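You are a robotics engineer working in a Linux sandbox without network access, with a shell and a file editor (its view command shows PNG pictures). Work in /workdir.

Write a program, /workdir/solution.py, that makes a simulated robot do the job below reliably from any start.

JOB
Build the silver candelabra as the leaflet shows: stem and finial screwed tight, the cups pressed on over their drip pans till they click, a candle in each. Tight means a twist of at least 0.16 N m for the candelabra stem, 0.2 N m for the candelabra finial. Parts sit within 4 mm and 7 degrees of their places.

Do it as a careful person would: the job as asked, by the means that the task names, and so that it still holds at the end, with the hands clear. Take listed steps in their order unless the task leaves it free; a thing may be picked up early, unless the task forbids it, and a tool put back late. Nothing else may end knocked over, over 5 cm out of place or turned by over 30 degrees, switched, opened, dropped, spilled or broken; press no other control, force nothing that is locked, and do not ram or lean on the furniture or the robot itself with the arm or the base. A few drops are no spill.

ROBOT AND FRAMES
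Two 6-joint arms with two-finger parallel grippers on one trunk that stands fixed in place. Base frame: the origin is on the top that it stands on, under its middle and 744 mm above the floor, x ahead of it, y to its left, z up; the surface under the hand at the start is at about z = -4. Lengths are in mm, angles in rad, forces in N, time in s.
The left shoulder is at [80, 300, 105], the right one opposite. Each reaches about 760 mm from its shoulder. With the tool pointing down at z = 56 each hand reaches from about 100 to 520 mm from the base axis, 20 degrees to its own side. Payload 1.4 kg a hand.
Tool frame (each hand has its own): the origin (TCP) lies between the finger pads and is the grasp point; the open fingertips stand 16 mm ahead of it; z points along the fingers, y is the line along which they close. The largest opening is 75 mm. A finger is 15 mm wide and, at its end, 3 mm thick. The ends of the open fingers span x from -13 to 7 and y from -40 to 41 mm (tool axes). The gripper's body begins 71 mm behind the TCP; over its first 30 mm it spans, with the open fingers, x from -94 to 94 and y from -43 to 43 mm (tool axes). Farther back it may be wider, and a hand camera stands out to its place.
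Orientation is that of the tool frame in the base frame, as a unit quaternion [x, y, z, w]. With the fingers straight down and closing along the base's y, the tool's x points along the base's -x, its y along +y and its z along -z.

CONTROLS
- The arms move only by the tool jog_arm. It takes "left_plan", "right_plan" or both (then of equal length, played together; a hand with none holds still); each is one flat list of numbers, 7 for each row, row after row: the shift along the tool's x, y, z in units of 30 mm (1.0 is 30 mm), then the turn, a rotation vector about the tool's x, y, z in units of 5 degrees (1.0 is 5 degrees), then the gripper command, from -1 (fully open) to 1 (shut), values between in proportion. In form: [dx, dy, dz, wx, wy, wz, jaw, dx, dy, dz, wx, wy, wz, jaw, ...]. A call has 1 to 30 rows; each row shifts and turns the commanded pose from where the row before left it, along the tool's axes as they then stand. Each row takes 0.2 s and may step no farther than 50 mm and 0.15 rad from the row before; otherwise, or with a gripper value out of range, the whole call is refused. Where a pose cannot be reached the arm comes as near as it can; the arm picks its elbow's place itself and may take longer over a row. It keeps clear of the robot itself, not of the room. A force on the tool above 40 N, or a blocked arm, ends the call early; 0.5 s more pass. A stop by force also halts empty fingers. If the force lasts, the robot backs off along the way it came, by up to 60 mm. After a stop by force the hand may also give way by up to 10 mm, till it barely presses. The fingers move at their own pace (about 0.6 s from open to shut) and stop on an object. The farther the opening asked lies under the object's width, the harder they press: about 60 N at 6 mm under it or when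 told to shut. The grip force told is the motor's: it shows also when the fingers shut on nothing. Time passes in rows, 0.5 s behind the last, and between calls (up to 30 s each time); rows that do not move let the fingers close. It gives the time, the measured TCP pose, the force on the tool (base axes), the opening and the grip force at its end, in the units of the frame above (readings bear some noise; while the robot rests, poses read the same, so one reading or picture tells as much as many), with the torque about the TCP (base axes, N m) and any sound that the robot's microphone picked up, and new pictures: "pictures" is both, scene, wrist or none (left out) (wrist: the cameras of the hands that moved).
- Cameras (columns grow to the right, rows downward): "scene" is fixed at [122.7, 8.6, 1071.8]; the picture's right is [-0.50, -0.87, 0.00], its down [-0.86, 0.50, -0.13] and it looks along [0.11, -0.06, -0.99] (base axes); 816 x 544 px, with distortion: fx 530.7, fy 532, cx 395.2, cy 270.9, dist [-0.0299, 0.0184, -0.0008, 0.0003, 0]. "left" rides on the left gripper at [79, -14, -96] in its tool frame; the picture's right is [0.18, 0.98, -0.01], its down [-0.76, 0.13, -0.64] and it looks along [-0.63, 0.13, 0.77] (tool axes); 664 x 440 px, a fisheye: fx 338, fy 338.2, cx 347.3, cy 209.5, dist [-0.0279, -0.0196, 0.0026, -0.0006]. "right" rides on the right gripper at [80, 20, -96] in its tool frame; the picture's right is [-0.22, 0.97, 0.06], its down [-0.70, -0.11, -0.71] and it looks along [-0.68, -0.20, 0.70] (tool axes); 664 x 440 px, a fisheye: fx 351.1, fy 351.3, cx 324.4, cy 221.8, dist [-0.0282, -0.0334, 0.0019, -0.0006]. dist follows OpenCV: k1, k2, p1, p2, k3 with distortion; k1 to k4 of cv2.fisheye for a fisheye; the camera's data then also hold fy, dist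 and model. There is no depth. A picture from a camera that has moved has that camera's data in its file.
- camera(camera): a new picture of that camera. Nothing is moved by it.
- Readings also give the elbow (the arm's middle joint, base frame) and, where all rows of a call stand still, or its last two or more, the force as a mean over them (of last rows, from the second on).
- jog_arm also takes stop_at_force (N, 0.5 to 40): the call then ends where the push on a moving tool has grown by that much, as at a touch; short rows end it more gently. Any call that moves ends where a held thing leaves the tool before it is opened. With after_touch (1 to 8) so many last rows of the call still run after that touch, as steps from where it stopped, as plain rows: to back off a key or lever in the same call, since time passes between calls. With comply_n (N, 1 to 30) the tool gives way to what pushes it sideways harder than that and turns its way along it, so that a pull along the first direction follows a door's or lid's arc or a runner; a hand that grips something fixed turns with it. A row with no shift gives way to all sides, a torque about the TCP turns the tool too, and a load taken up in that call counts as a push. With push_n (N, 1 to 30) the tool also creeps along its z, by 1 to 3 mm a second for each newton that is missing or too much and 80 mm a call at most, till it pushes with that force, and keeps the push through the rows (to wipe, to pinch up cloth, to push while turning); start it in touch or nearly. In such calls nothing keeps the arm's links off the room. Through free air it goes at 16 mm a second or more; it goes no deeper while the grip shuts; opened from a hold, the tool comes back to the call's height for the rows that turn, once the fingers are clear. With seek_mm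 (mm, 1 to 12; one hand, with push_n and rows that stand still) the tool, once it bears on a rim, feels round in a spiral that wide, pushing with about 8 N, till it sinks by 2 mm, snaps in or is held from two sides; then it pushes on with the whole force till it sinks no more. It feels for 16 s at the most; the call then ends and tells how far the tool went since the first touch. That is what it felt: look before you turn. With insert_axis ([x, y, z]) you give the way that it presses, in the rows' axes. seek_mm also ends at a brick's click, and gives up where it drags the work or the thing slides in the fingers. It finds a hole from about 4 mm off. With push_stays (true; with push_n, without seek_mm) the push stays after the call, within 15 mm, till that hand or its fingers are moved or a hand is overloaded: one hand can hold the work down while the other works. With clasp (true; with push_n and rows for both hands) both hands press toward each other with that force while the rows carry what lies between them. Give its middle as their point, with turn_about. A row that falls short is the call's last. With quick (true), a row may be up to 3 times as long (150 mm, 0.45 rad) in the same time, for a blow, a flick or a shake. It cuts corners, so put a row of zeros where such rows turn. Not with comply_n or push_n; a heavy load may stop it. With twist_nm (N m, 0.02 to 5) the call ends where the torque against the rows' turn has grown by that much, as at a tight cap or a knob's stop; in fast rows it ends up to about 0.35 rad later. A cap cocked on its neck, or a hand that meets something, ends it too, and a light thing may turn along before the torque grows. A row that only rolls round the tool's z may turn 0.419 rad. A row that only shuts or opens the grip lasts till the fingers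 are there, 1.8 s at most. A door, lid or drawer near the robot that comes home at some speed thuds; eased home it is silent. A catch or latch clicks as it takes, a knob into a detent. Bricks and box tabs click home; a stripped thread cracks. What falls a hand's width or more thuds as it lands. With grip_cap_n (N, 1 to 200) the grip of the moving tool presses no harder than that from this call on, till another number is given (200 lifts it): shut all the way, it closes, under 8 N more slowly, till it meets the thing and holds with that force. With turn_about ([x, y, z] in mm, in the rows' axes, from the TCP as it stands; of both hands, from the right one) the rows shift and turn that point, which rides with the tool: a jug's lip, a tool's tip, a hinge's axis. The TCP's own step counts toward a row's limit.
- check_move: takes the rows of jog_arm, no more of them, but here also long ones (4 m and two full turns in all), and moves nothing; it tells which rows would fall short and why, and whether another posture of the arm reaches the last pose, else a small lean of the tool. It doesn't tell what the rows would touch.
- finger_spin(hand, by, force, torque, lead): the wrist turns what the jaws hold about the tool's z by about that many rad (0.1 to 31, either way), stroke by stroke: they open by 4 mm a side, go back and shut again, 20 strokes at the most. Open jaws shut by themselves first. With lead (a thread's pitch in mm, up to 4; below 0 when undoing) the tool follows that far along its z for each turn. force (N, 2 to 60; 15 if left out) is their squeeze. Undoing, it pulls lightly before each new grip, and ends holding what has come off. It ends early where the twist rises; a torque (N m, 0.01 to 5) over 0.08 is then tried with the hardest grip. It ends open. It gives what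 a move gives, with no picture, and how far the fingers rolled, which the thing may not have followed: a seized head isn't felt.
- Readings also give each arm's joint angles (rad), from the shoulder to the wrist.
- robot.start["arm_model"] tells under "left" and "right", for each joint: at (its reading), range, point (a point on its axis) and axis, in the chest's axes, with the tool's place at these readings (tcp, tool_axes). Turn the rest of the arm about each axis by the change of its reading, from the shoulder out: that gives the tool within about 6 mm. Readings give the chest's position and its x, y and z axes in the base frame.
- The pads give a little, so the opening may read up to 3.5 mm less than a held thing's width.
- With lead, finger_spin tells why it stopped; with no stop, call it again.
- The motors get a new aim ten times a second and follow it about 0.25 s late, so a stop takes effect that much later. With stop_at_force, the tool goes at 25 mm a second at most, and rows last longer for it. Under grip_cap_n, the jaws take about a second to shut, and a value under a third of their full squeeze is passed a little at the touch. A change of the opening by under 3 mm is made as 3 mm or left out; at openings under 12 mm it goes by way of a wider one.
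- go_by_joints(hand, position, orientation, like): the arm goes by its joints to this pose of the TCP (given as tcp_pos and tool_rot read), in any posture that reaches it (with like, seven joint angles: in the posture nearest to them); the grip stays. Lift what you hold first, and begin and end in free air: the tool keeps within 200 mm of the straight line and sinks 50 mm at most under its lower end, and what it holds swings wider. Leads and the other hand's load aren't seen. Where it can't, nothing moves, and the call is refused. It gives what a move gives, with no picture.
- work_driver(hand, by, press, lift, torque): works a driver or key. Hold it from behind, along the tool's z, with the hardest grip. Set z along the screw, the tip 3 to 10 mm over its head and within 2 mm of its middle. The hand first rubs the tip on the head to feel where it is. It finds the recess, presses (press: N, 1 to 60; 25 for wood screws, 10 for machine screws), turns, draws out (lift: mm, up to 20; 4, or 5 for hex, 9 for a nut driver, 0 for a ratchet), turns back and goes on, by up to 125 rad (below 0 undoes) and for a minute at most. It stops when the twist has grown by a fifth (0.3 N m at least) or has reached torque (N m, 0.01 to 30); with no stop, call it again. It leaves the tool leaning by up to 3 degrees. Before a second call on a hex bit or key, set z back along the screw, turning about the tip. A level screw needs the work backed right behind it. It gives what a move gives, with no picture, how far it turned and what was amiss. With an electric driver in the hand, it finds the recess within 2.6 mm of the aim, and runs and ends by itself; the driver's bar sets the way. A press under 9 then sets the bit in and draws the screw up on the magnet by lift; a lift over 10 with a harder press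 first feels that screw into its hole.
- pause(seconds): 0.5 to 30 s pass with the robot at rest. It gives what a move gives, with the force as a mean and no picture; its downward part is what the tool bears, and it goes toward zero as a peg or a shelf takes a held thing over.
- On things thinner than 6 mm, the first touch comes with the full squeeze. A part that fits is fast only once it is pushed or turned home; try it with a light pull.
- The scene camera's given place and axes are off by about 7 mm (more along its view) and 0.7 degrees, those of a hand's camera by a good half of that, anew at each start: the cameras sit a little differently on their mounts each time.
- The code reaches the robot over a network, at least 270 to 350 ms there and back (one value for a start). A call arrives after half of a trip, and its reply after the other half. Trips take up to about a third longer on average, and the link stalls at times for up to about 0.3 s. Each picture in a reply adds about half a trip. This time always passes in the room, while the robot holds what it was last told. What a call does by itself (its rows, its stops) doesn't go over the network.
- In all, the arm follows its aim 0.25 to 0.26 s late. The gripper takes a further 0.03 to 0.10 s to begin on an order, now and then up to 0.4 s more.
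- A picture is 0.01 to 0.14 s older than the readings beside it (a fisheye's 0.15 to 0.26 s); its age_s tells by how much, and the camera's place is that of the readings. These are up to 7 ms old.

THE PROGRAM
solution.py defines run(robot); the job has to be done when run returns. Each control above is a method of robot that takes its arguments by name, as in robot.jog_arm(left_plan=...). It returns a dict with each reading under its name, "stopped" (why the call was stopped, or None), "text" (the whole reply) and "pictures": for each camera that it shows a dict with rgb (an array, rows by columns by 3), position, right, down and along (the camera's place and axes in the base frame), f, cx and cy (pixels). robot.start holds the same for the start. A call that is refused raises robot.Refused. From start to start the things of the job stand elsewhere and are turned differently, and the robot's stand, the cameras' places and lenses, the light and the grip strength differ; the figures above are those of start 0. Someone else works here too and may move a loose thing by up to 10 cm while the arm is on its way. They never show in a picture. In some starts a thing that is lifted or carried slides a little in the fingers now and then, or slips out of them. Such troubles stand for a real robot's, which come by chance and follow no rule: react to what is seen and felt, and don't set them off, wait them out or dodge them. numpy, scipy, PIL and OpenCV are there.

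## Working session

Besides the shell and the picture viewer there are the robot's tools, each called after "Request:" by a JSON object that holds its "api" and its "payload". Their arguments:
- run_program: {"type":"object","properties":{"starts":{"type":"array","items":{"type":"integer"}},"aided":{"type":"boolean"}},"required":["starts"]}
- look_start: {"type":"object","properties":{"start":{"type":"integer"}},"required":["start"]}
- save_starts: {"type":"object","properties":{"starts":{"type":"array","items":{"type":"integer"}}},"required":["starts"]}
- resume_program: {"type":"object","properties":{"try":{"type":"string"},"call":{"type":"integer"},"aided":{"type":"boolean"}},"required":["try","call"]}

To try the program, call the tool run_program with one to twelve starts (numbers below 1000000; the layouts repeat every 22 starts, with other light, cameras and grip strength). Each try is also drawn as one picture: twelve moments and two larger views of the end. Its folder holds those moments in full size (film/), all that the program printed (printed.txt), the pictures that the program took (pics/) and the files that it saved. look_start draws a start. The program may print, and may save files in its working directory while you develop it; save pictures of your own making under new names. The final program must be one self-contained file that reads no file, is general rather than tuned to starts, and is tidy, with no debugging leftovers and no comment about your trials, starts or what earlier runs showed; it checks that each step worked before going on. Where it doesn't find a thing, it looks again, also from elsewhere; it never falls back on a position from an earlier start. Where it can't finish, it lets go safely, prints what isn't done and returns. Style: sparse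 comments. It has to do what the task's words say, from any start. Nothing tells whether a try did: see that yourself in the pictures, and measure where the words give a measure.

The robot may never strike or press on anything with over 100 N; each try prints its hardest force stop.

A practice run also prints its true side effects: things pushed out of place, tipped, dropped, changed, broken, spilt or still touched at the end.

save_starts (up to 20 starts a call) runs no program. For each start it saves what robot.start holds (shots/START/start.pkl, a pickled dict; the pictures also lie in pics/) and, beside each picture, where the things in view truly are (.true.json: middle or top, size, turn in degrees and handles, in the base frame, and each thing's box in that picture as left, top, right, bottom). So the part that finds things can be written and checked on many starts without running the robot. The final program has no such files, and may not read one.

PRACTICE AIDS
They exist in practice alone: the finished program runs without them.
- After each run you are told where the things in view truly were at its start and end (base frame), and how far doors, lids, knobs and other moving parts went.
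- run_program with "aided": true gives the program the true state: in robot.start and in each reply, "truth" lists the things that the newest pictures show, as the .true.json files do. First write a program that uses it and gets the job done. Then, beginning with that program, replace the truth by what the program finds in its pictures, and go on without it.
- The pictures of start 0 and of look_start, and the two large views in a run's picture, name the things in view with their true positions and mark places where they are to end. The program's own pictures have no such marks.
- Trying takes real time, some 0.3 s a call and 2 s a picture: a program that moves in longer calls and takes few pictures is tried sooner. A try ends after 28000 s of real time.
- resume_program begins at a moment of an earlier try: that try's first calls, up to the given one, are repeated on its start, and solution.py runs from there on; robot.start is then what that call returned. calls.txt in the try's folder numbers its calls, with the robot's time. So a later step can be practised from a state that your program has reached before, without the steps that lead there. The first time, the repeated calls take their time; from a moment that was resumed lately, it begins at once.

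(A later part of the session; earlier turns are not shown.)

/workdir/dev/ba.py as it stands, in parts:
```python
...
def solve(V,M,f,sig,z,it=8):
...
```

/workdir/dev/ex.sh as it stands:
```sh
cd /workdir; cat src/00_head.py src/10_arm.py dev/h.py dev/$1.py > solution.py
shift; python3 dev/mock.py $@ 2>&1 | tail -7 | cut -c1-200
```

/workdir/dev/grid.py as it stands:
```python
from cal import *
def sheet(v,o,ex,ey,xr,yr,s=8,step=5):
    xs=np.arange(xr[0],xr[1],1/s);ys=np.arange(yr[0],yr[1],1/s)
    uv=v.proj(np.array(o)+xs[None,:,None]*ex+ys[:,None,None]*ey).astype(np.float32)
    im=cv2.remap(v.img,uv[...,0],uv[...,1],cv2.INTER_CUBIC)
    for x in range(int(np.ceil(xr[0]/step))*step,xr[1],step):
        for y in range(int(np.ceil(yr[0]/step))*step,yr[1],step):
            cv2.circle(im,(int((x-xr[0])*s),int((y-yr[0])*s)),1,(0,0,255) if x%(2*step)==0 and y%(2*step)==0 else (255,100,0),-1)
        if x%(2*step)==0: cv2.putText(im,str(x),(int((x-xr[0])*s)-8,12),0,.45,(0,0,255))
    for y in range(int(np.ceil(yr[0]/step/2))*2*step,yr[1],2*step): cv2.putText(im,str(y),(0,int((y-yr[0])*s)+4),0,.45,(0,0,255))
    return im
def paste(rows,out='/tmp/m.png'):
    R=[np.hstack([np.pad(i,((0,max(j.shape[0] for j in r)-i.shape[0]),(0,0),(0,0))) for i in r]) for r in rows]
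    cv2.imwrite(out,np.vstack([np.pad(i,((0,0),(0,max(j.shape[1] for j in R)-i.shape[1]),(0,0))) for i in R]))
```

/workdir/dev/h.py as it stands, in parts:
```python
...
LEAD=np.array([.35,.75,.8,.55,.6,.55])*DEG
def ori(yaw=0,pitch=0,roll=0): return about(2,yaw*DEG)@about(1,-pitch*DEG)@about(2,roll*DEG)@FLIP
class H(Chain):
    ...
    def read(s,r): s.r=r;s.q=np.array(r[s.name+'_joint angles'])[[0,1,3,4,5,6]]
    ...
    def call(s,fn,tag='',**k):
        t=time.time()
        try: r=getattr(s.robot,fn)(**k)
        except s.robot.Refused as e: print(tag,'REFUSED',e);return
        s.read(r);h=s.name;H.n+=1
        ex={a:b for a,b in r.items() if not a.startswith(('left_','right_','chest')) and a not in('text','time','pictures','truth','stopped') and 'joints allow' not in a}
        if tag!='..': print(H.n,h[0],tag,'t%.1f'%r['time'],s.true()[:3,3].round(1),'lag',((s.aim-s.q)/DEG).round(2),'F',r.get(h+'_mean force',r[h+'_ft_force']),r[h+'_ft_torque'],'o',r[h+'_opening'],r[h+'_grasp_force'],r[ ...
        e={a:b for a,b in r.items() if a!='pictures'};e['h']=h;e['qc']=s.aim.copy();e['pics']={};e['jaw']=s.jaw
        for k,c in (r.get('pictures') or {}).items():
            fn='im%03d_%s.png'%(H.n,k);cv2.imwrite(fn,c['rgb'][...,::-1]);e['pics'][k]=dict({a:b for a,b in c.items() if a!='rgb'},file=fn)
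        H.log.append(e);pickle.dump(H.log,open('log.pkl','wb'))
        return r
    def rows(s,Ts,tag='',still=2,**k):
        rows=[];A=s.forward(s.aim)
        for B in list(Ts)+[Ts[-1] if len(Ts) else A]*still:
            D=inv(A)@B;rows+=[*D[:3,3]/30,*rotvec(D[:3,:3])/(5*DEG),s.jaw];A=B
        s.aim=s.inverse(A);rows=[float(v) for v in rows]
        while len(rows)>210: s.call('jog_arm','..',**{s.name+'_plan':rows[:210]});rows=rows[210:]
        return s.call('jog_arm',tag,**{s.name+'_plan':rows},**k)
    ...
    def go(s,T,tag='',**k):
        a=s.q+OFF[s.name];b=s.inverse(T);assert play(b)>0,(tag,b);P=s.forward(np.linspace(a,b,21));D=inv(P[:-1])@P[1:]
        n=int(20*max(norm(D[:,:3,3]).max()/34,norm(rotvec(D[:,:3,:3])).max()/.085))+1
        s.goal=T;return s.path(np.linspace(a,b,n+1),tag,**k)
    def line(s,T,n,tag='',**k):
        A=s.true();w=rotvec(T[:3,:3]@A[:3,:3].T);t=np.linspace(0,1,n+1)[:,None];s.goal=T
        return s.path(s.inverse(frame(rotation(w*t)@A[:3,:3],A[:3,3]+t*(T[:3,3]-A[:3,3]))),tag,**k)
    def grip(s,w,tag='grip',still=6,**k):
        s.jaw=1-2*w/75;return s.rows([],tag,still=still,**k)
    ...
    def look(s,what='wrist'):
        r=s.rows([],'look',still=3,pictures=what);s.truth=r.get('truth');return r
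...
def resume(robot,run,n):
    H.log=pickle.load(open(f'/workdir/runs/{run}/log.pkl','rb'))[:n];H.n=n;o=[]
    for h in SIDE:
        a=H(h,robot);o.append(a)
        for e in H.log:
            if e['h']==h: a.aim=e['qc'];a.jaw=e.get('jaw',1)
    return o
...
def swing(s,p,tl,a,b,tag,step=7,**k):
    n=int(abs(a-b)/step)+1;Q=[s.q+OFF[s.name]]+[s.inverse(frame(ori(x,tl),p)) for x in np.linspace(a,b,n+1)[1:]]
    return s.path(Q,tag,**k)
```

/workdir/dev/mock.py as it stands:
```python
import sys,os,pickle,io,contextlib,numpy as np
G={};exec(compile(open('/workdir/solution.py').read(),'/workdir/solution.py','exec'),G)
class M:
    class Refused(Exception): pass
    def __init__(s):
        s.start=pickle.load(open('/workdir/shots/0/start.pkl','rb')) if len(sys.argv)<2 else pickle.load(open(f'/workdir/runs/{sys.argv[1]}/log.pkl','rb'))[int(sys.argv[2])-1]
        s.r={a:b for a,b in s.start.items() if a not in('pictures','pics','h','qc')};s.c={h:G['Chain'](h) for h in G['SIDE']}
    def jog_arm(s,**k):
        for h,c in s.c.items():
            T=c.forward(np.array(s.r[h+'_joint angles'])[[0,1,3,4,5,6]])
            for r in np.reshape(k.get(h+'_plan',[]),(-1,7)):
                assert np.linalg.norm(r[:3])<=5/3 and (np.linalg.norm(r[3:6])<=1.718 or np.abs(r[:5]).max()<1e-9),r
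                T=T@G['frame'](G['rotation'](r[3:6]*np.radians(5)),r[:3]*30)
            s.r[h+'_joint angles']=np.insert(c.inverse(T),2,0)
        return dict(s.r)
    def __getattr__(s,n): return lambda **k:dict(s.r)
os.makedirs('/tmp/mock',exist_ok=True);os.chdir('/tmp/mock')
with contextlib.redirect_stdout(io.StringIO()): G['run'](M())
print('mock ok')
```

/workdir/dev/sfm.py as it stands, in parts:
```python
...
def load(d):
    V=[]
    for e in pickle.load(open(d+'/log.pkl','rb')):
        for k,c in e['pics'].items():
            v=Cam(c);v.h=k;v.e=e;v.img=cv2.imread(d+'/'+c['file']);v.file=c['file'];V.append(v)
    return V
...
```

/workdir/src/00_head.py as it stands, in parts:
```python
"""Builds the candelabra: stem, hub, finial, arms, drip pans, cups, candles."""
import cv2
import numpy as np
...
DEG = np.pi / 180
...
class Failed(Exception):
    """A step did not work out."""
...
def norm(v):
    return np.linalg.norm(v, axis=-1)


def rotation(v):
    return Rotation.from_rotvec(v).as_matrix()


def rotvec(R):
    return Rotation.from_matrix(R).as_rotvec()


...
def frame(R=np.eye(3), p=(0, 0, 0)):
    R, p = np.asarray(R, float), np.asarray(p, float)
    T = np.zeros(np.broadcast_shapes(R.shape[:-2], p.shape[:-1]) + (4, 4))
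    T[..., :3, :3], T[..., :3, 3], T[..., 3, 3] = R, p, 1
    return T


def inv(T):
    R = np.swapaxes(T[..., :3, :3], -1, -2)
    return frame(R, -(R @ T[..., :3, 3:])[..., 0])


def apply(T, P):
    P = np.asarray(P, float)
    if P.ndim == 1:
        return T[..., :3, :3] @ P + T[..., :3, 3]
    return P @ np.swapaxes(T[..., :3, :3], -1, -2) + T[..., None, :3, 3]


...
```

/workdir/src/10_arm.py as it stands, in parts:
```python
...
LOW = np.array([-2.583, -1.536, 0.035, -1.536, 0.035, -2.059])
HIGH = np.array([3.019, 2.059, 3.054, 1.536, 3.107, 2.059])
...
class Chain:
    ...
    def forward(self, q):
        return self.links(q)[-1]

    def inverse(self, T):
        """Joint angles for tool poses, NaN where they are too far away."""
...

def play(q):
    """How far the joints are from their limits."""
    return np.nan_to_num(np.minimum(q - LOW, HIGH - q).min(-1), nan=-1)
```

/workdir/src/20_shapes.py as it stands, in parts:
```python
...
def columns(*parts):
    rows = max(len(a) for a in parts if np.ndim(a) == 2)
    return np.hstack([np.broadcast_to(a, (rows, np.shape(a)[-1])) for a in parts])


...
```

Request:
{"api": "resume_program", "payload": {"try": "010_start0", "call": 19, "aided": true}}

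```text
start 0: the program ran to its end; ended at 255 s after 68 calls; force stops 0; side effects: none; picture: runs/011_start0/film.png
truly, at the start (base frame, mm): candelabra foot middle [420.0, -33.0, 19.0], turned -105.0 degrees; candelabra hub middle [129.0, -17.0, 7.0], turned -159.0 degrees; candelabra arm middle [308.0, 127.0, 9.0], turned 5.0 degrees; drip pan middle [222.0, -205.0, 17.0], turned 53.0 degrees; red candle middle [224.0, -328.0, 51.0], turned 178.0 degrees; candelabra arm middle [220.0, 199.0, 11.0], turned -106.0 degrees; drip pan middle [302.0, -203.0, 17.0], turned 6.0 degrees; red candle middle [307.0, -355.0, 51.0], turned -177.0 degrees; candelabra arm middle [297.0, 265.0, 15.0], turned -109.0 degrees; drip pan middle [382.0, -200.0, 17.0], turned -7.0 degrees; red candle middle [387.0, -352.0, 51.0], turned 108.0 degrees; candelabra arm middle [617.0, 263.0, 5.0], turned -153.0 degrees; drip pan middle [462.0, -197.0, 17.0], turned 87.0 degrees; red candle middle [467.0, -349.0, 51.0], turned -44.0 degrees; candelabra stem middle [441.0, 84.0, 11.0], turned -153.0 degrees; candelabra finial middle [156.0, 282.0, 9.0], turned 59.0 degrees
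truly, at the end (base frame, mm): candelabra foot middle [420.0, -18.0, 19.0], turned -105.0 degrees; candelabra hub middle [129.0, -17.0, 7.0], turned -159.0 degrees; candelabra arm middle [308.0, 127.0, 9.0], turned 5.0 degrees; drip pan middle [222.0, -205.0, 17.0], turned 53.0 degrees; red candle middle [224.0, -328.0, 51.0], turned 178.0 degrees; candelabra arm middle [220.0, 199.0, 11.0], turned -106.0 degrees; drip pan middle [302.0, -203.0, 17.0], turned 6.0 degrees; red candle middle [307.0, -355.0, 51.0], turned -177.0 degrees; candelabra arm middle [297.0, 265.0, 15.0], turned -109.0 degrees; drip pan middle [382.0, -200.0, 17.0], turned -7.0 degrees; red candle middle [387.0, -352.0, 51.0], turned 108.0 degrees; candelabra arm middle [617.0, 263.0, 5.0], turned -153.0 degrees; drip pan middle [462.0, -197.0, 17.0], turned 87.0 degrees; red candle middle [467.0, -349.0, 51.0], turned -44.0 degrees; candelabra stem middle [420.0, -18.0, 94.0], turned 45.0 degrees; candelabra finial middle [156.0, 282.0, 9.0], turned 59.0 degrees
s t135.9 [422.9 -32.2 137.5] lag [ 0.52  0.99 -0.99  2.28  1.85  3.24] F [-1.8, -3.3, -1.0] [0.01, 0.03, 0.09] o 0.0 45.4  
   T candelabra foot [420.0, -18.0, 19.0] -105.0 0
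   T candelabra stem [420.0, -18.0, 94.0] 39.0 0
49 r s t147.4 [421.7 -34.6 137.9] lag [ 0.4   0.7  -0.36  0.68  0.93  1.29] F [-1.3, -3.7, -1.3] [0.05, -0.01, 0.04] o 0.0 45.8  
   T candelabra foot [420.0, -18.0, 19.0] -105.0 0
   T candelabra stem [420.0, -18.0, 94.0] 40.0 0
53 r s t158.3 [423.1 -31.2 138.6] lag [ 0.4   0.87 -0.65  2.11  1.74  3.18] F [-1.1, -2.8, -1.7] [0.0, 0.02, 0.03] o 0.0 46.0  
   T candelabra foot [420.0, -18.0, 19.0] -105.0 0
   T candelabra stem [420.0, -18.0, 94.0] 41.0 0
57 r s t169.8 [421.  -34.4 137.8] lag [ 0.29  0.76 -0.48  0.68  0.82  1.18] F [-2.1, -3.3, -3.2] [0.0, -0.01, 0.06] o 0.0 45.6  
   T candelabra foot [420.0, -18.0, 19.0] -105.0 0
   T candelabra stem [420.0, -18.0, 94.0] 41.0 0
61 r s t181.2 [422.4 -31.1 138.9] lag [ 0.29  0.99 -0.76  2.11  1.62  3.18] F [-1.7, -2.5, -1.8] [0.01, 0.0, 0.05] o 0.0 45.9  
   T candelabra foot [420.0, -18.0, 19.0] -105.0 0
   T candelabra stem [420.0, -18.0, 94.0] 42.0 0
65 r s t192.4 [423.2 -31.  138.5] lag [ 0.4   0.76 -0.48  1.99  1.74  3.24] F [-1.0, -3.2, -0.8] [0.03, 0.01, 0.02] o 0.0 46.2  
   T candelabra foot [420.0, -18.0, 19.0] -105.0 0
   T candelabra stem [420.0, -18.0, 94.0] 42.0 0
69 r s t203.6 [423.9 -31.6 138.3] lag [ 0.57  0.59 -0.19  1.71  1.91  3.24] F [-1.8, -3.0, -2.1] [0.03, -0.03, 0.01] o 0.0 45.7  
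   T candelabra foot [420.0, -18.0, 19.0] -105.0 0
   T candelabra stem [420.0, -18.0, 94.0] 43.0 0
73 r s t215.0 [423.4 -30.8 139.2] lag [0.4  0.47 0.15 1.36 1.74 3.07] F [-2.2, -3.0, -1.5] [0.05, 0.03, 0.05] o 0.0 45.9  
   T candelabra foot [420.0, -18.0, 19.0] -105.0 0
   T candelabra stem [420.0, -18.0, 94.0] 43.0 0
77 r s t226.2 [424.2 -31.3 139.2] lag [ 0.52  0.59 -0.08  1.71  1.74  3.18] F [-1.4, -2.8, -1.3] [0.0, 0.01, 0.04] o 0.0 45.6  
   T candelabra foot [420.0, -18.0, 19.0] -105.0 0
   T candelabra stem [420.0, -18.0, 94.0] 44.0 0
81 r s t237.4 [424.3 -31.2 139.9] lag [ 0.57  0.7  -0.08  1.77  1.91  3.24] F [-1.5, -2.8, -2.0] [0.0, -0.01, 0.04] o 0.0 46.1  
   T candelabra foot [420.0, -18.0, 19.0] -105.0 0
   T candelabra stem [420.0, -18.0, 94.0] 44.0 0
85 r s t248.6 [425.1 -31.2 140.5] lag [0.69 0.3  0.73 1.08 2.02 3.18] F [-0.6, -2.6, -2.3] [0.0, 0.03, 0.07] o 0.0 45.7  
   T candelabra foot [420.0, -18.0, 19.0] -105.0 0
   T candelabra stem [420.0, -18.0, 94.0] 45.0 0
```

```bash
cd /workdir/dev && head -7 ../runs/011_start0/printed.txt; cat >> h.py <<'E'
def tru(s,name): return [t for t in s.r['truth'] if name in t['name']][0]
E
cat > e8.py <<'E'
def run(robot):
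    L,R=resume(robot,'011_start0',21)
    L.look('both');c=tru(L,'stem')['centre']
    p=np.array([c[0]+2.6,c[1]-2,136]);R.jaw=.1;T=frame(ori(85,45),p);R.go(T@frame(p=[0,0,-70]),'..');R.line(T,7,'at')
    for k in range(16):
        R.grip(0,'..',still=2);swing(R,p,45,85,-15,'s',still=0,pictures='wrist');print('   ',[(*tru(R,n)['centre'],tru(R,n)['yaw']) for n in('stem','foot')])
        R.grip(32,'..',still=1);swing(R,p,45,-15,85,'..',still=1)
E
sh ex.sh e8 011_start0 21
```

```text
20 l back t64.4 [401.  -29.7 152.3] lag [ -0.69  10.36 -10.83   7.82   2.03  10.25] F [0.1, 0.0, 0.0] [-0.05, 0.13, -0.05] o 45.1 0.1  
21 l gbj t66.2 [315.3 255.3 177.8] lag [-0.45 -0.44  0.99  1.3  -2.74  5.75] F [1.2, -0.8, 1.3] [0.01, -0.06, 0.01] o 45.1 0.0  
23 r at t73.8 [419.  -36.3 131.5] lag [-0.01 -1.15  0.61 -0.83 -0.64 -0.38] F [3.63, 0.93, 1.36] [-0.04, 0.03, -0.05] o 29.6 0.0  
25 r s t79.6 [421.4 -32.2 136.7] lag [ 0.4   1.28 -1.57  2.57  1.91  3.24] F [-1.2, -2.4, -2.2] [0.02, 0.0, 0.04] o 0.0 45.9  
   T candelabra foot [420.0, -19.0, 19.0] -105.0 0
   T candelabra stem [420.0, -19.0, 94.0] 30.0 0
29 r s t90.8 [421.6 -31.  136.7] lag [ 0.29  1.16 -1.45  2.68  1.85  3.36] F [-1.0, -2.6, -1.6] [0.03, 0.0, 0.05] o 0.0 46.0  
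mock ok
```

Request:
{"api": "resume_program", "payload": {"try": "011_start0", "call": 21, "aided": true}}

```text
start 0: the program ran to its end; ended at 251 s after 67 calls; force stops 0; side effects: none; picture: runs/012_start0/film.png
truly, at the start (base frame, mm): candelabra foot middle [420.0, -33.0, 19.0], turned -105.0 degrees; candelabra hub middle [129.0, -17.0, 7.0], turned -159.0 degrees; candelabra arm middle [308.0, 127.0, 9.0], turned 5.0 degrees; drip pan middle [222.0, -205.0, 17.0], turned 53.0 degrees; red candle middle [224.0, -328.0, 51.0], turned 178.0 degrees; candelabra arm middle [220.0, 199.0, 11.0], turned -106.0 degrees; drip pan middle [302.0, -203.0, 17.0], turned 6.0 degrees; red candle middle [307.0, -355.0, 51.0], turned -177.0 degrees; candelabra arm middle [297.0, 265.0, 15.0], turned -109.0 degrees; drip pan middle [382.0, -200.0, 17.0], turned -7.0 degrees; red candle middle [387.0, -352.0, 51.0], turned 108.0 degrees; candelabra arm middle [617.0, 263.0, 5.0], turned -153.0 degrees; drip pan middle [462.0, -197.0, 17.0], turned 87.0 degrees; red candle middle [467.0, -349.0, 51.0], turned -44.0 degrees; candelabra stem middle [441.0, 84.0, 11.0], turned -153.0 degrees; candelabra finial middle [156.0, 282.0, 9.0], turned 59.0 degrees
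truly, at the end (base frame, mm): candelabra foot middle [420.0, -19.0, 19.0], turned -105.0 degrees; candelabra hub middle [129.0, -17.0, 7.0], turned -159.0 degrees; candelabra arm middle [308.0, 127.0, 9.0], turned 5.0 degrees; drip pan middle [222.0, -205.0, 17.0], turned 53.0 degrees; candelabra arm middle [220.0, 199.0, 11.0], turned -106.0 degrees; drip pan middle [302.0, -203.0, 17.0], turned 6.0 degrees; red candle middle [307.0, -355.0, 51.0], turned -177.0 degrees; candelabra arm middle [297.0, 265.0, 15.0], turned -109.0 degrees; drip pan middle [382.0, -200.0, 17.0], turned -7.0 degrees; red candle middle [387.0, -352.0, 51.0], turned 108.0 degrees; candelabra arm middle [617.0, 263.0, 5.0], turned -153.0 degrees; drip pan middle [462.0, -197.0, 17.0], turned 87.0 degrees; red candle middle [467.0, -349.0, 51.0], turned -44.0 degrees; candelabra stem middle [420.0, -19.0, 89.0], turned 64.0 degrees; candelabra finial middle [156.0, 282.0, 9.0], turned 59.0 degrees; candle cup middle [183.0, -120.0, 9.0], turned -32.0 degrees
14.1 [420.8 -17.8 138.9] lag [ 0.45  1.84 -1.66  2.03  2.56  3.03] F [-1.8, -2.8, 0.6] [0.02, 0.11, 0.1] o 13.3 60.6  
    [(420.0, -19.0, 93.0, -6.0), (420.0, -19.0, 19.0, -105.0)]
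42 r s t124.9 [419.4 -17.9 137.5] lag [ 0.45  1.84 -1.78  1.74  2.85  2.51] F [-2.0, -3.8, -0.1] [0.27, 0.03, 0.05] o 12.9 60.0  
    [(420.0, -19.0, 93.0, -105.0), (420.0, -19.0, 19.0, -105.0)]
46 r s t135.7 [419.5 -17.9 137.5] lag [ 0.45  1.72 -1.6   1.62  2.85  2.8 ] F [-2.4, -4.0, -0.1] [0.09, 0.13, 0.1] o 13.3 60.0  
    [(420.0, -19.0, 92.0, 157.0), (420.0, -19.0, 19.0, -105.0)]
50 r s t146.4 [420.7 -17.9 137. ] lag [ 0.57  1.55 -1.49  1.74  2.85  2.8 ] F [-2.4, -2.7, -0.1] [0.07, 0.16, 0.11] o 12.9 60.3  
    [(420.0, -19.0, 92.0, 59.0), (420.0, -19.0, 19.0, -105.0)]
54 r s t157.2 [419.8 -17.3 138.6] lag [ 0.45  1.72 -1.38  1.57  2.96  2.91] F [-3.1, -3.3, 0.2] [0.01, 0.21, 0.11] o 12.9 60.6  
    [(420.0, -19.0, 92.0, -39.0), (420.0, -19.0, 19.0, -105.0)]
58 r s t168.4 [420.4 -18.1 138.2] lag [ 0.57  1.44 -0.97  1.05  2.85  2.34] F [-2.8, -2.7, 0.2] [0.21, 0.03, 0.03] o 12.9 59.8  
    [(420.0, -19.0, 91.0, -137.0), (420.0, -19.0, 19.0, -105.0)]
62 r s t179.1 [419.8 -18.2 138.8] lag [ 0.57  1.72 -1.26  1.34  3.08  3.08] F [-1.8, -2.6, -0.5] [0.09, 0.23, 0.07] o 12.9 60.2  
    [(420.0, -19.0, 91.0, 126.0), (420.0, -19.0, 19.0, -105.0)]
66 r s t189.9 [420.  -18.4 138.5] lag [ 0.57  1.72 -1.38  1.45  2.96  3.03] F [-2.2, -3.3, 0.4] [0.07, 0.22, 0.06] o 12.9 59.7  
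    [(420.0, -19.0, 91.0, 30.0), (420.0, -19.0, 19.0, -105.0)]
70 r s t200.7 [419.7 -17.9 139.2] lag [ 0.63  1.55 -0.8   0.77  3.25  2.34] F [-3.9, -3.9, 0.8] [0.25, 0.13, 0.07] o 12.9 59.8  
    [(420.0, -19.0, 90.0, -69.0), (420.0, -19.0, 19.0, -105.0)]
74 r s t211.9 [419.4 -18.1 138.6] lag [ 0.57  1.72 -1.26  1.22  3.19  2.8 ] F [-2.5, -2.8, 1.0] [0.04, 0.25, 0.08] o 12.9 59.5  
    [(420.0, -19.0, 90.0, -166.0), (420.0, -19.0, 19.0, -105.0)]
78 r s t222.6 [419.6 -18.  139.7] lag [ 0.63  1.61 -0.8   0.77  3.25  2.4 ] F [-4.2, -3.5, 0.8] [0.22, 0.08, 0.05] o 12.9 60.4  
    [(420.0, -19.0, 90.0, 98.0), (420.0, -19.0, 19.0, -105.0)]
82 r s t234.1 [423.  -18.5 140. ] lag [ 0.63  1.32 -0.69  1.34  2.27  2.91] F [-2.3, -2.5, -0.3] [0.08, 0.04, 0.25] o 12.9 59.7  
    [(420.0, -19.0, 89.0, 64.0), (420.0, -19.0, 19.0, -105.0)]
86 r s t245.0 [424.2 -19.  141.4] lag [ 0.85  1.72 -1.09  2.14  2.68  4.12] F [-2.4, -4.1, 0.3] [0.12, 0.05, 0.21] o 12.9 59.8  
    [(420.0, -19.0, 89.0, 64.0), (420.0, -19.0, 19.0, -105.0)]
```

```bash
cd /workdir/dev
cat > e9.py <<'E'
def run(robot):
    R=H('right',robot);rng=np.random.default_rng(0);out=[]
    T=frame(ori(20,45),[370,-200,230]);R.go(T,'..');q0=R.q.copy()
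    def go(C,kind,want,sg):
        b=R.q.copy();a=R.aim.copy();R.rows(R.forward(np.array(C)),'..',still=2);out.append((kind,b,a,want,sg,R.q.copy()))
    for i in range(16):
        w=q0+rng.uniform(-1,1,6)*DEG;sg=np.ones(6)*(1 if i<8 else -1)
        go([w-sg*3*DEG]*2+[w+sg*(LEAD-x*DEG) for x in (1.2,.6,.2,0)],1,w,sg)
    for i in range(12):
        w=q0+rng.uniform(-1,1,6)*DEG;sg=np.ones(6)*(1 if i<6 else -1)
        go([w-sg*3*DEG]*3+[w+sg*LEAD],2,w,sg)
    for i in range(30):
        d=rng.uniform(-1,1,6)*DEG;w=R.q+d;sg=np.sign(d)
        go([w+sg*LEAD]*2,3,w,sg)
    for i in range(14):
        w=q0+rng.uniform(-1,1,6)*DEG;sg=np.ones(6)
        go([w+LEAD*x for x in (3,-2.6,2.3,-2,1.8,-1.6,1.4,-1.2,1,0)],4,w,sg)
    for i in range(20):
        d=rng.uniform(-1,1,6)*DEG;w=R.q+d;sg=np.sign(d)
        go([w+sg*LEAD*1.7,w+sg*LEAD*.7],5,w,sg)
    pickle.dump(out,open('trim.pkl','wb'))
E
sh ex.sh e9
```

```text
  File "/workdir/solution.py", line 151, in call
    try: r=getattr(s.robot,fn)(**k)
           ~~~~~~~~~~~~~~~~~~~^^^^^
  File "/workdir/dev/mock.py", line 12, in jog_arm
    assert np.linalg.norm(r[:3])<=5/3 and (np.linalg.norm(r[3:6])<=1.718 or np.abs(r[:5]).max()<1e-9),r
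           ^^^^^^^^^^^^^^^^^^^^^^^^^^^^^^^^^^^^^^^^^^^^^^^^^^^^^^^^^^^^^^^^^^^^^^^^^^^^^^^^^^^^^^^^^^
AssertionError: [-1.56 -0.44 -1.11  0.2  -2.28 -0.27 -1.  ]
```

Request:
{"api": "run_program", "payload": {"starts": [0,7]}}

```text
start 0: the program ran to its end; ended at 104 s after 93 calls; force stops 0; side effects: none; picture: runs/013_start0/film.png
truly, at the start (base frame, mm): candelabra foot middle [420.0, -33.0, 19.0], turned -105.0 degrees; candelabra hub middle [129.0, -17.0, 7.0], turned -159.0 degrees; candelabra arm middle [308.0, 127.0, 9.0], turned 5.0 degrees; drip pan middle [222.0, -205.0, 17.0], turned 53.0 degrees; red candle middle [224.0, -328.0, 51.0], turned 178.0 degrees; candelabra arm middle [220.0, 199.0, 11.0], turned -106.0 degrees; drip pan middle [302.0, -203.0, 17.0], turned 6.0 degrees; red candle middle [307.0, -355.0, 51.0], turned -177.0 degrees; candelabra arm middle [297.0, 265.0, 15.0], turned -109.0 degrees; drip pan middle [382.0, -200.0, 17.0], turned -7.0 degrees; red candle middle [387.0, -352.0, 51.0], turned 108.0 degrees; candelabra arm middle [617.0, 263.0, 5.0], turned -153.0 degrees; drip pan middle [462.0, -197.0, 17.0], turned 87.0 degrees; red candle middle [467.0, -349.0, 51.0], turned -44.0 degrees; candelabra stem middle [441.0, 84.0, 11.0], turned -153.0 degrees; candelabra finial middle [156.0, 282.0, 9.0], turned 59.0 degrees
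truly, at the end (base frame, mm): candelabra foot middle [420.0, -33.0, 19.0], turned -105.0 degrees; candelabra hub middle [129.0, -17.0, 7.0], turned -159.0 degrees; candelabra arm middle [308.0, 127.0, 9.0], turned 5.0 degrees; drip pan middle [222.0, -205.0, 17.0], turned 53.0 degrees; red candle middle [224.0, -328.0, 51.0], turned 178.0 degrees; candelabra arm middle [220.0, 199.0, 11.0], turned -106.0 degrees; drip pan middle [302.0, -203.0, 17.0], turned 6.0 degrees; red candle middle [307.0, -355.0, 51.0], turned -177.0 degrees; candelabra arm middle [297.0, 265.0, 15.0], turned -109.0 degrees; drip pan middle [382.0, -200.0, 17.0], turned -7.0 degrees; red candle middle [387.0, -352.0, 51.0], turned 108.0 degrees; candelabra arm middle [617.0, 263.0, 5.0], turned -153.0 degrees; drip pan middle [462.0, -197.0, 17.0], turned 87.0 degrees; red candle middle [467.0, -349.0, 51.0], turned -44.0 degrees; candelabra stem middle [441.0, 84.0, 11.0], turned -153.0 degrees; candelabra finial middle [156.0, 282.0, 9.0], turned 59.0 degrees
. REFUSED row 1 steps farther than a row can; nothing moved
.. REFUSED row 1 steps farther than a row can; nothing moved
.. REFUSED row 1 steps farther than a row can; nothing moved
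.. REFUSED row 1 steps farther than a row can; nothing moved
.. REFUSED row 1 steps farther than a row can; nothing moved
.. REFUSED row 1 steps farther than a row can; nothing moved
.. REFUSED row 1 steps farther than a row can; nothing moved
.. REFUSED row 1 steps farther than a row can; nothing moved
.. REFUSED row 1 steps farther than a row can; nothing moved
.. REFUSED row 1 steps farther than a row can; nothing moved
.. REFUSED row 1 steps farther than a row can; nothing moved
.. REFUSED row 1 steps farther than a row can; nothing moved
.. REFUSED row 1 steps farther than a row can; nothing moved
.. REFUSED row 4 steps farther than a row can; nothing moved
.. REFUSED row 1 steps farther than a row can; nothing moved
.. REFUSED row 1 steps farther than a row can; nothing moved
.. REFUSED row 1 steps farther than a row can; nothing moved
.. REFUSED row 1 steps farther than a row can; nothing moved
.. REFUSED row 1 steps farther than a row can; nothing moved
.. REFUSED row 4 steps farther than a row can; nothing moved
.. REFUSED row 1 steps farther than a row can; nothing moved
.. REFUSED row 1 steps farther than a row can; nothing moved
.. REFUSED row 1 steps farther than a row can; nothing moved
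.. REFUSED row 1 steps farther than a row can; nothing moved
.. REFUSED row 1 steps farther than a row can; nothing moved
.. REFUSED row 1 steps farther than a row can; nothing moved
.. REFUSED row 1 steps farther than a row can; nothing moved
.. REFUSED row 2 steps farther than a row can; nothing moved
.. REFUSED row 2 steps farther than a row can; nothing moved
.. REFUSED row 2 steps farther than a row can; nothing moved
.. REFUSED row 2 steps farther than a row can; nothing moved
.. REFUSED row 2 steps farther than a row can; nothing moved
.. REFUSED row 2 steps farther than a row can; nothing moved
.. REFUSED row 2 steps farther than a row can; nothing moved
.. REFUSED row 2 steps farther than a row can; nothing moved
.. REFUSED row 2 steps farther than a row can; nothing moved
.. REFUSED row 2 steps farther than a row can; nothing moved
.. REFUSED row 2 steps farther than a row can; nothing moved
.. REFUSED row 2 steps farther than a row can; nothing moved
.. REFUSED row 2 steps farther than a row can; nothing moved
.. REFUSED row 1 steps farther than a row can; nothing moved

start 7: the program ran to its end; ended at 107 s after 93 calls; force stops 0; side effects: none; picture: runs/013_start7/film.png
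truly, at the start (base frame, mm): candelabra foot middle [317.0, -166.0, 19.0], turned -176.0 degrees; candelabra hub middle [175.0, -256.0, 6.0], turned 71.0 degrees; candelabra arm middle [117.0, -82.0, 4.0], turned 17.0 degrees; drip pan middle [277.0, -399.0, 17.0], turned 3.0 degrees; red candle middle [286.0, -550.0, 50.0], turned 17.0 degrees; candelabra arm middle [487.0, -66.0, 7.0], turned -69.0 degrees; drip pan middle [357.0, -394.0, 17.0], turned 61.0 degrees; red candle middle [366.0, -545.0, 50.0], turned -158.0 degrees; candelabra arm middle [198.0, 150.0, 9.0], turned -81.0 degrees; drip pan middle [437.0, -389.0, 17.0], turned -86.0 degrees; red candle middle [446.0, -540.0, 50.0], turned 91.0 degrees; candelabra arm middle [500.0, 206.0, 12.0], turned -55.0 degrees; drip pan middle [517.0, -384.0, 17.0], turned -158.0 degrees; red candle middle [526.0, -535.0, 50.0], turned -28.0 degrees; candelabra stem middle [329.0, -14.0, 17.0], turned -88.0 degrees; candelabra finial middle [158.0, -20.0, 9.0], turned 177.0 degrees
truly, at the end (base frame, mm): candelabra foot middle [317.0, -166.0, 19.0], turned -176.0 degrees; candelabra hub middle [175.0, -256.0, 6.0], turned 71.0 degrees; candelabra arm middle [117.0, -82.0, 4.0], turned 17.0 degrees; drip pan middle [277.0, -399.0, 17.0], turned 3.0 degrees; red candle middle [286.0, -550.0, 50.0], turned 17.0 degrees; candelabra arm middle [487.0, -66.0, 7.0], turned -69.0 degrees; drip pan middle [357.0, -394.0, 17.0], turned 61.0 degrees; red candle middle [366.0, -545.0, 50.0], turned -158.0 degrees; candelabra arm middle [198.0, 150.0, 9.0], turned -81.0 degrees; drip pan middle [437.0, -389.0, 17.0], turned -86.0 degrees; red candle middle [446.0, -540.0, 50.0], turned 91.0 degrees; candelabra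 arm middle [500.0, 206.0, 12.0], turned -55.0 degrees; drip pan middle [517.0, -384.0, 17.0], turned -158.0 degrees; red candle middle [526.0, -535.0, 50.0], turned -28.0 degrees; candelabra stem middle [329.0, -14.0, 17.0], turned -88.0 degrees; candelabra finial middle [158.0, -20.0, 9.0], turned 177.0 degrees
. REFUSED row 1 steps farther than a row can; nothing moved
.. REFUSED row 1 steps farther than a row can; nothing moved
.. REFUSED row 1 steps farther than a row can; nothing moved
.. REFUSED row 1 steps farther than a row can; nothing moved
.. REFUSED row 1 steps farther than a row can; nothing moved
.. REFUSED row 1 steps farther than a row can; nothing moved
.. REFUSED row 1 steps farther than a row can; nothing moved
.. REFUSED row 1 steps farther than a row can; nothing moved
.. REFUSED row 1 steps farther than a row can; nothing moved
.. REFUSED row 1 steps farther than a row can; nothing moved
.. REFUSED row 1 steps farther than a row can; nothing moved
.. REFUSED row 1 steps farther than a row can; nothing moved
.. REFUSED row 1 steps farther than a row can; nothing moved
.. REFUSED row 4 steps farther than a row can; nothing moved
.. REFUSED row 1 steps farther than a row can; nothing moved
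.. REFUSED row 1 steps farther than a row can; nothing moved
.. REFUSED row 1 steps farther than a row can; nothing moved
.. REFUSED row 1 steps farther than a row can; nothing moved
.. REFUSED row 1 steps farther than a row can; nothing moved
.. REFUSED row 4 steps farther than a row can; nothing moved
.. REFUSED row 1 steps farther than a row can; nothing moved
.. REFUSED row 1 steps farther than a row can; nothing moved
.. REFUSED row 1 steps farther than a row can; nothing moved
.. REFUSED row 1 steps farther than a row can; nothing moved
.. REFUSED row 1 steps farther than a row can; nothing moved
.. REFUSED row 1 steps farther than a row can; nothing moved
.. REFUSED row 1 steps farther than a row can; nothing moved
.. REFUSED row 2 steps farther than a row can; nothing moved
.. REFUSED row 2 steps farther than a row can; nothing moved
.. REFUSED row 2 steps farther than a row can; nothing moved
.. REFUSED row 2 steps farther than a row can; nothing moved
.. REFUSED row 2 steps farther than a row can; nothing moved
.. REFUSED row 2 steps farther than a row can; nothing moved
.. REFUSED row 2 steps farther than a row can; nothing moved
.. REFUSED row 2 steps farther than a row can; nothing moved
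.. REFUSED row 2 steps farther than a row can; nothing moved
.. REFUSED row 2 steps farther than a row can; nothing moved
.. REFUSED row 2 steps farther than a row can; nothing moved
.. REFUSED row 2 steps farther than a row can; nothing moved
.. REFUSED row 2 steps farther than a row can; nothing moved
.. REFUSED row 1 steps farther than a row can; nothing moved
```

```bash
cd /workdir/dev && python3 - <<'E'
s=open('h.py').read()
s=s.replace("            D=inv(A)@B;rows+=[*D[:3,3]/30,*rotvec(D[:3,:3])/(5*DEG),s.jaw];A=B\n","""            D=inv(A)@B;m=int(max(norm(D[:3,3])/48,norm(rotvec(D[:3,:3]))/.145))+1
            for C in s.forward(np.linspace(s.inverse(A),s.inverse(B),m+1)[1:]):
                D=inv(A)@C;rows+=[*D[:3,3]/30,*rotvec(D[:3,:3])/(5*DEG),s.jaw];A=C
""").replace("print(tag,'REFUSED',e);return","print(tag,'REFUSED',e);raise")
open('h.py','w').write(s)
E
sh ex.sh e9
```

```text
mock ok
```

Request:
{"api": "run_program", "payload": {"starts": [7], "aided": true}}

```text
start 7: the program ran to its end; ended at 216 s after 93 calls; force stops 0; side effects: none; picture: runs/014_start7/film.png
truly, at the start (base frame, mm): candelabra foot middle [317.0, -166.0, 19.0], turned -176.0 degrees; candelabra hub middle [175.0, -256.0, 6.0], turned 71.0 degrees; candelabra arm middle [117.0, -82.0, 4.0], turned 17.0 degrees; drip pan middle [277.0, -399.0, 17.0], turned 3.0 degrees; red candle middle [286.0, -550.0, 50.0], turned 17.0 degrees; candelabra arm middle [487.0, -66.0, 7.0], turned -69.0 degrees; drip pan middle [357.0, -394.0, 17.0], turned 61.0 degrees; red candle middle [366.0, -545.0, 50.0], turned -158.0 degrees; candelabra arm middle [198.0, 150.0, 9.0], turned -81.0 degrees; drip pan middle [437.0, -389.0, 17.0], turned -86.0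 degrees; red candle middle [446.0, -540.0, 50.0], turned 91.0 degrees; candelabra arm middle [500.0, 206.0, 12.0], turned -55.0 degrees; drip pan middle [517.0, -384.0, 17.0], turned -158.0 degrees; red candle middle [526.0, -535.0, 50.0], turned -28.0 degrees; candelabra stem middle [329.0, -14.0, 17.0], turned -88.0 degrees; candelabra finial middle [158.0, -20.0, 9.0], turned 177.0 degrees
truly, at the end (base frame, mm): candelabra foot middle [317.0, -166.0, 19.0], turned -176.0 degrees; candelabra hub middle [175.0, -256.0, 6.0], turned 71.0 degrees; candelabra arm middle [117.0, -82.0, 4.0], turned 17.0 degrees; drip pan middle [277.0, -399.0, 17.0], turned 3.0 degrees; red candle middle [286.0, -550.0, 50.0], turned 17.0 degrees; candelabra arm middle [487.0, -66.0, 7.0], turned -69.0 degrees; drip pan middle [357.0, -394.0, 17.0], turned 61.0 degrees; red candle middle [366.0, -545.0, 50.0], turned -158.0 degrees; candelabra arm middle [198.0, 150.0, 9.0], turned -81.0 degrees; drip pan middle [437.0, -389.0, 17.0], turned -86.0 degrees; red candle middle [446.0, -540.0, 50.0], turned 91.0 degrees; candelabra arm middle [500.0, 206.0, 12.0], turned -55.0 degrees; drip pan middle [517.0, -384.0, 17.0], turned -158.0 degrees; red candle middle [526.0, -535.0, 50.0], turned -28.0 degrees; candelabra stem middle [329.0, -14.0, 17.0], turned -88.0 degrees; candelabra finial middle [158.0, -20.0, 9.0], turned 177.0 degrees
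```

```bash
cd /workdir/dev && cat > tr.py <<'E'
from lib import *
O=pickle.load(open(sorted(glob.glob('../runs/*/trim.pkl'))[-1],'rb'))
for k in sorted({o[0] for o in O}):
    b,a,w,sg,q=[np.array([o[i] for o in O if o[0]==k]) for i in range(1,6)];e=(q-w)*sg/DEG
    print(k,'mean',e.mean(0),'sd',e.std(0))
    if k in(3,5):
        d=np.abs(w-b)/DEG;m=(q-b)*sg/DEG
        for j in (0,2,3,4):
            i=np.argsort(d[:,j]);print('  j',j,' '.join('%d>%d'%(round(x*10),round(y*10)) for x,y in zip(d[i,j],m[i,j])))
E
python3 tr.py
```

```text
1 mean [-0.09  0.13 -0.22 -0.34 -0.14 -0.2 ] sd [0.15 0.19 0.2  0.2  0.14 0.16]
2 mean [-0.13  0.29  0.2  -0.41 -0.15 -0.17] sd [0.25 0.21 0.28 0.27 0.23 0.14]
3 mean [ 0.07  0.1  -0.09 -0.2  -0.03 -0.07] sd [0.2  0.24 0.23 0.22 0.17 0.21]
  j 0 0>3 1>2 1>1 2>3 2>5 2>2 3>3 3>4 3>5 4>3 4>7 4>5 5>8 5>3 6>7 6>10 6>4 6>4 7>8 7>8 7>7 8>6 8>8 8>9 8>4 8>11 9>7 9>9 10>13 10>13
  j 2 0>1 0>0 1>1 1>0 1>2 2>3 2>0 2>2 3>5 3>7 4>0 4>4 6>4 6>7 6>3 6>1 6>6 7>6 7>4 7>9 7>9 8>1 8>7 9>6 9>9 9>5 9>5 10>10 10>10 10>10
  j 3 0>-1 0>1 1>0 1>1 1>0 2>0 2>1 3>0 3>1 3>3 3>3 4>3 4>0 4>1 4>0 5>5 5>4 6>1 6>6 7>5 7>9 8>6 9>10 9>8 9>4 9>1 9>4 9>5 10>6 10>9
  j 4 0>1 0>2 0>0 0>2 0>1 0>1 1>2 2>2 2>3 3>4 3>6 4>3 4>2 4>2 4>4 5>2 5>3 6>6 6>5 6>6 6>8 7>6 7>6 8>9 8>5 8>5 8>8 9>6 10>6 10>8
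4 mean [ 0.26  0.25 -0.06  0.17  0.28  0.22] sd [0.17 0.17 0.24 0.18 0.18 0.11]
5 mean [ 0.02  0.21 -0.11 -0.23 -0.02 -0.1 ] sd [0.22 0.31 0.18 0.2  0.17 0.15]
  j 0 0>3 1>3 1>3 1>1 1>2 1>3 2>4 3>3 4>2 4>6 4>7 4>2 5>3 6>5 7>3 7>4 7>11 9>6 9>8 10>9
  j 2 0>-1 0>1 0>1 1>0 1>0 1>1 1>2 2>0 2>1 4>0 4>3 5>4 6>1 6>8 6>7 6>4 7>3 7>6 8>9 10>6
  j 3 0>2 0>0 0>0 2>0 2>1 2>1 2>1 2>0 3>-1 3>0 3>3 5>0 6>3 6>0 6>2 8>6 8>3 8>5 8>6 9>6
  j 4 1>3 1>2 1>1 1>3 2>2 2>3 3>3 3>5 4>4 4>2 4>5 5>4 5>3 6>3 6>5 7>7 8>4 8>9 9>8 9>7
```

```bash
cd /workdir
cat >> src/10_arm.py <<'E'


def straight(a, b, steps):
    """Poses from a to b, without a."""
    t = np.linspace(0, 1, steps + 1)[1:, None]
    return frame(rotation(t * rotvec(b[:3, :3] @ a[:3, :3].T)) @ a[:3, :3], a[:3, 3] + t * (b - a)[:3, 3])
E
python3 - <<'E'
s=open('/workdir/src/10_arm.py').read()
s=s.replace('''

def play(q):''','''
    def jacobian(self, q, point=(0, 0, 0)):
        """Shift of a point of the tool, and the tool's turn, for each joint."""
        T, moved = self.forward(q), self.forward(q + 1e-5 * np.eye(6))
        return np.c_[apply(moved, point) - apply(T, point), rotvec(moved[:, :3, :3] @ T[:3, :3].T)] / 1e-5


def play(q):''')
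open('/workdir/src/10_arm.py','w').write(s)
E
cat > src/40_robot.py <<'E'


# ---------------------------------------------------------------- moving a soft arm

STIFFNESS = np.array([80, 80, 80, 10, 10, 10]) * 1000.0
FRICTION = np.array([0.33, 0.75, 0.9, 0.75, 0.66, 0.65]) * DEG
SLACK = np.array([0.16, 0.05, 0.05, 0.09, 0.15, 0.23]) * DEG
FLEX = np.array([0, 0.06, 0, 0.5, 0.3, 0]) * DEG / 1000
HAND_WEIGHT, HAND_CENTRE = 10.8, (-31, 0, -112)


class Arm(Chain):
    """Paths are given in true joint angles; the aim is set ahead of them by friction and load."""

    def __init__(self, name, robot):
        super().__init__(name)
        self.robot = robot
        self.read(robot.start)
        self.aim, self.drive, self.aim_known = self.reading.copy(), np.zeros(6), True
        self.offset, self.jaw, self.grip_cap = np.zeros(6), 75.0, 200
        self.part, self.hold = None, None

    def read(self, reply):
        self.reply = reply
        self.reading = np.delete(reply[self.name + "_joint angles"], 2)
        self.opening = reply[self.name + "_opening"]
        self.force = np.array(reply.get(self.name + "_mean force", reply[self.name + "_ft_force"]))
        self.torque = np.array(reply[self.name + "_ft_torque"])

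    def load(self, q):
        if self.part is None:
            return np.zeros(6)
        return -self.part.weight * self.jacobian(q, apply(self.hold, self.part.balance))[:, 2]

    def bend(self, q):
        return FLEX * (self.load(q) - HAND_WEIGHT * self.jacobian(q, HAND_CENTRE)[:, 2])

    def joints(self):
        wound = np.clip((self.aim - self.reading) / (0.5 * DEG), -1, 1)
        return self.reading + self.offset + self.bend(self.reading) - SLACK * wound

    def pose(self):
        return self.forward(self.joints())

    def aim_for(self, q, drive, push=0.0, point=(0, 0, 0)):
        torque = -self.load(q) - push * self.jacobian(q, point)[:, 2]
        lead = torque / STIFFNESS + drive * FRICTION
        return q - self.offset - self.bend(q) + lead + SLACK * np.clip(lead / (0.5 * DEG), -1, 1)

    def send(self, aims, rest=2, **options):
        """Plays the aims, one row each unless the step is too long for that."""
        path = [self.aim]
        for aim in np.clip(np.reshape(aims, (-1, 6)), LOW - 0.01, HIGH + 0.01):
            if not np.abs(self.inverse(self.forward(aim)) - aim).max() < 1e-3:
                raise Failed("the pose is out of reach")
            step = inv(self.forward(path[-1])) @ self.forward(aim)
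            count = int(max(norm(step[:3, 3]) / 46, norm(rotvec(step[:3, :3])) / 0.138)) + 1
            path += list(np.linspace(path[-1], aim, count + 1)[1:])
        path = np.array(path + path[-1:] * rest)
        T = self.forward(path)
        steps = inv(T[:-1]) @ T[1:]
        rows = columns(steps[:, :3, 3] / 30, rotvec(steps[:, :3, :3]) / (5 * DEG), [1 - self.jaw / 37.5]).round(9)
        for first in range(0, len(rows), 30):
            last = min(first + 30, len(rows))
            plan = {self.name + "_plan": rows[first:last].ravel().tolist()}
            self.read(self.robot.jog_arm(**plan, **(options if last == len(rows) else {})))
            self.aim = path[last]
            trouble = self.reply["stopped"] or next((v for k, v in self.reply.items() if "out of reach" in k), None)
            if trouble:
                self.aim, self.drive, self.aim_known = self.reading.copy(), np.zeros(6), False
                raise Failed(f"the {self.name} arm stopped: {trouble}")

    def follow(self, path, push=0.0, point=(0, 0, 0), rest=2, **options):
        if play(np.asarray(path)).min() < -0.04:
            raise Failed("the path is out of reach")
        aims = []
        for before, q in zip([self.joints(), *path], path):
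            self.drive = np.clip(self.drive + (q - before) / (0.1 * DEG), -1, 1)
            aims.append(self.aim_for(q, self.drive, push, point))
        self.send(aims, rest, **options)

    def line(self, goal, pace=12.0, start=None):
        """Joint path along a straight line, in rows of about that many mm."""
        start = self.pose() if start is None else start
        length = max(norm((goal - start)[:3, 3]), 200 * norm(rotvec(goal[:3, :3] @ start[:3, :3].T)))
        return list(self.inverse(straight(start, goal, int(length / pace) + 1)))

    def rows_through(self, corners):
        """A joint path through the corners, cut into rows that slow down at both ends."""
        Q = np.vstack([corners[:1]] + [np.linspace(a, b, 30)[1:] for a, b in zip(corners, corners[1:])])
        T = self.forward(Q)
        steps = inv(T[:-1]) @ T[1:]
        length = np.max([norm(steps[:, :3, 3]) / 40, norm(rotvec(steps[:, :3, :3])) / 0.125,
                         np.abs(np.diff(Q, axis=0)).max(1) / 0.16], axis=0)
        s = np.r_[0, np.cumsum(length + 1e-9)]
        pace = np.r_[0.5, np.ones(int(s[-1])), 0.6, 0.25]
        at = np.cumsum(pace) / pace.sum() * s[-1]
        return list(np.stack([np.interp(at, s, q) for q in Q.T], 1))

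    def trim(self, goal, point=(0, 0, 0), tolerance=(0.6, 0.6, 3, 1.5, 1.5, 3), tries=5):
        """Brings a point of the tool within so many mm and degrees, moving as few joints as will do."""
        scale = np.array(tolerance) * [1, 1, 1, DEG, DEG, DEG]
        moving = np.zeros(6)
        for _ in range(tries):
            q, T = self.joints(), self.pose()
            error = np.r_[apply(goal, point) - apply(T, point), rotvec(goal[:3, :3] @ T[:3, :3].T)] / scale
            J = self.jacobian(q, point) / scale
            choices = []
            for used in itertools.product((0, 1), repeat=6):
                part = J * np.array(used)[:, None]
                step = np.linalg.solve(part @ part.T + 30 * np.eye(6), part @ error)
                choices.append((((step @ J - error) ** 2).sum() + ((0.15 * DEG * part) ** 2).sum(), step))
            step = min(choices, key=lambda c: c[0])[1]
            if norm(error) < 1 or not step.any():
                return
            way = np.sign(step)
            self.drive = np.where(way == 0, 0.5 * self.drive, way)
            aim = np.where((way == moving) & (way != 0), self.aim + step, self.aim_for(q + step, self.drive))
            moving = way
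            self.send([aim], rest=2)

    def grip(self, opening, force=None, rest=1):
        self.jaw = float(np.clip(opening, 0, 75))
        options = {} if force in (None, self.grip_cap) else {"grip_cap_n": force}
        self.grip_cap = force or self.grip_cap
        self.send([], rest, **options)

    def find_aim(self):
        """After a stop the aim is unknown; this sets it to where the arm stands."""
        T, here = self.forward(self.reading), self.reading.copy()
        try:
            self.read(self.robot.go_by_joints(
                hand=self.name, position=T[:3, 3].tolist(), like=np.insert(here, 2, 0).tolist(),
                orientation=Rotation.from_matrix(T[:3, :3]).as_quat().tolist()))
        except self.robot.Refused:
            return
        self.aim, self.drive, self.aim_known = here, np.zeros(6), True
E
sed -i 's/^import cv2$/import itertools\n\nimport cv2/' src/00_head.py; cat runs/012_start0/calls.txt | sed -n 20,30p | cut -c1-200; cat dev/e4.py | head -30
```

```text
20 64.4 s jog_arm
21 66.2 s go_by_joints
22 67.6 s jog_arm
23 73.4 s jog_arm
24 76.1 s jog_arm
25 77.5 s jog_arm
26 81.4 s jog_arm
27 83.2 s jog_arm
28 87.2 s jog_arm
29 88.7 s jog_arm
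30 92.6 s jog_arm
def run(robot):
    D=Dev(robot);rng=np.random.default_rng(2)
    def at(h,p,yaw,pitch,roll=0,jaw=-1,cams=None):
        q=ik(h,np.array(p,float),ori(yaw,pitch,roll))
        if not ok(q): print('bad',p,q);return
        r=D.go(h,q,jaw=jaw,say=False,still=4)
        for k in r:
            if 'reach' in k: print(p,r[k])
        for c in cams or []:
            m=D.r;D.r=dict(m);D.r['pictures']=robot.camera(camera=c)['pictures'];D.keep(h,q)
    at('right',[470,-150,150],0,15,cams=['right'])
    at('right',[540,-120,200],10,45,cams=['right'])
    at('right',[540,0,200],10,45,cams=['right'])
    at('right',[560,-50,250],10,60,cams=['right'])
    at('right',[320,-200,160],0,10)
    at('right',[320,-80,130],0,0)
    at('left',[330,110,260],-90,60,cams=['left'])
    at('right',[320,-80,130],0,0,jaw=1,cams=['left','right'])
    at('right',[320,-80,130],0,0,jaw=0.3,cams=['right'])
    at('right',[320,-100,130],-45,0,cams=['left','right'])
    at('right',[320,-100,130],-80,0,cams=['left'])
    at('right',[320,-120,130],45,0,cams=['left'])
    at('right',[320,-140,130],90,0,cams=['left'])
    at('right',[320,-140,130],90,0,jaw=1,cams=['left'])
    at('right',[320,-120,130],140,0,cams=['left'])
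    print(robot.camera(camera='left').keys())
    at('left',[300,450,170],30,15)
    for h in ('right','left'):
        sg=SG[h];Q=[]
        while len(Q)<16:
```

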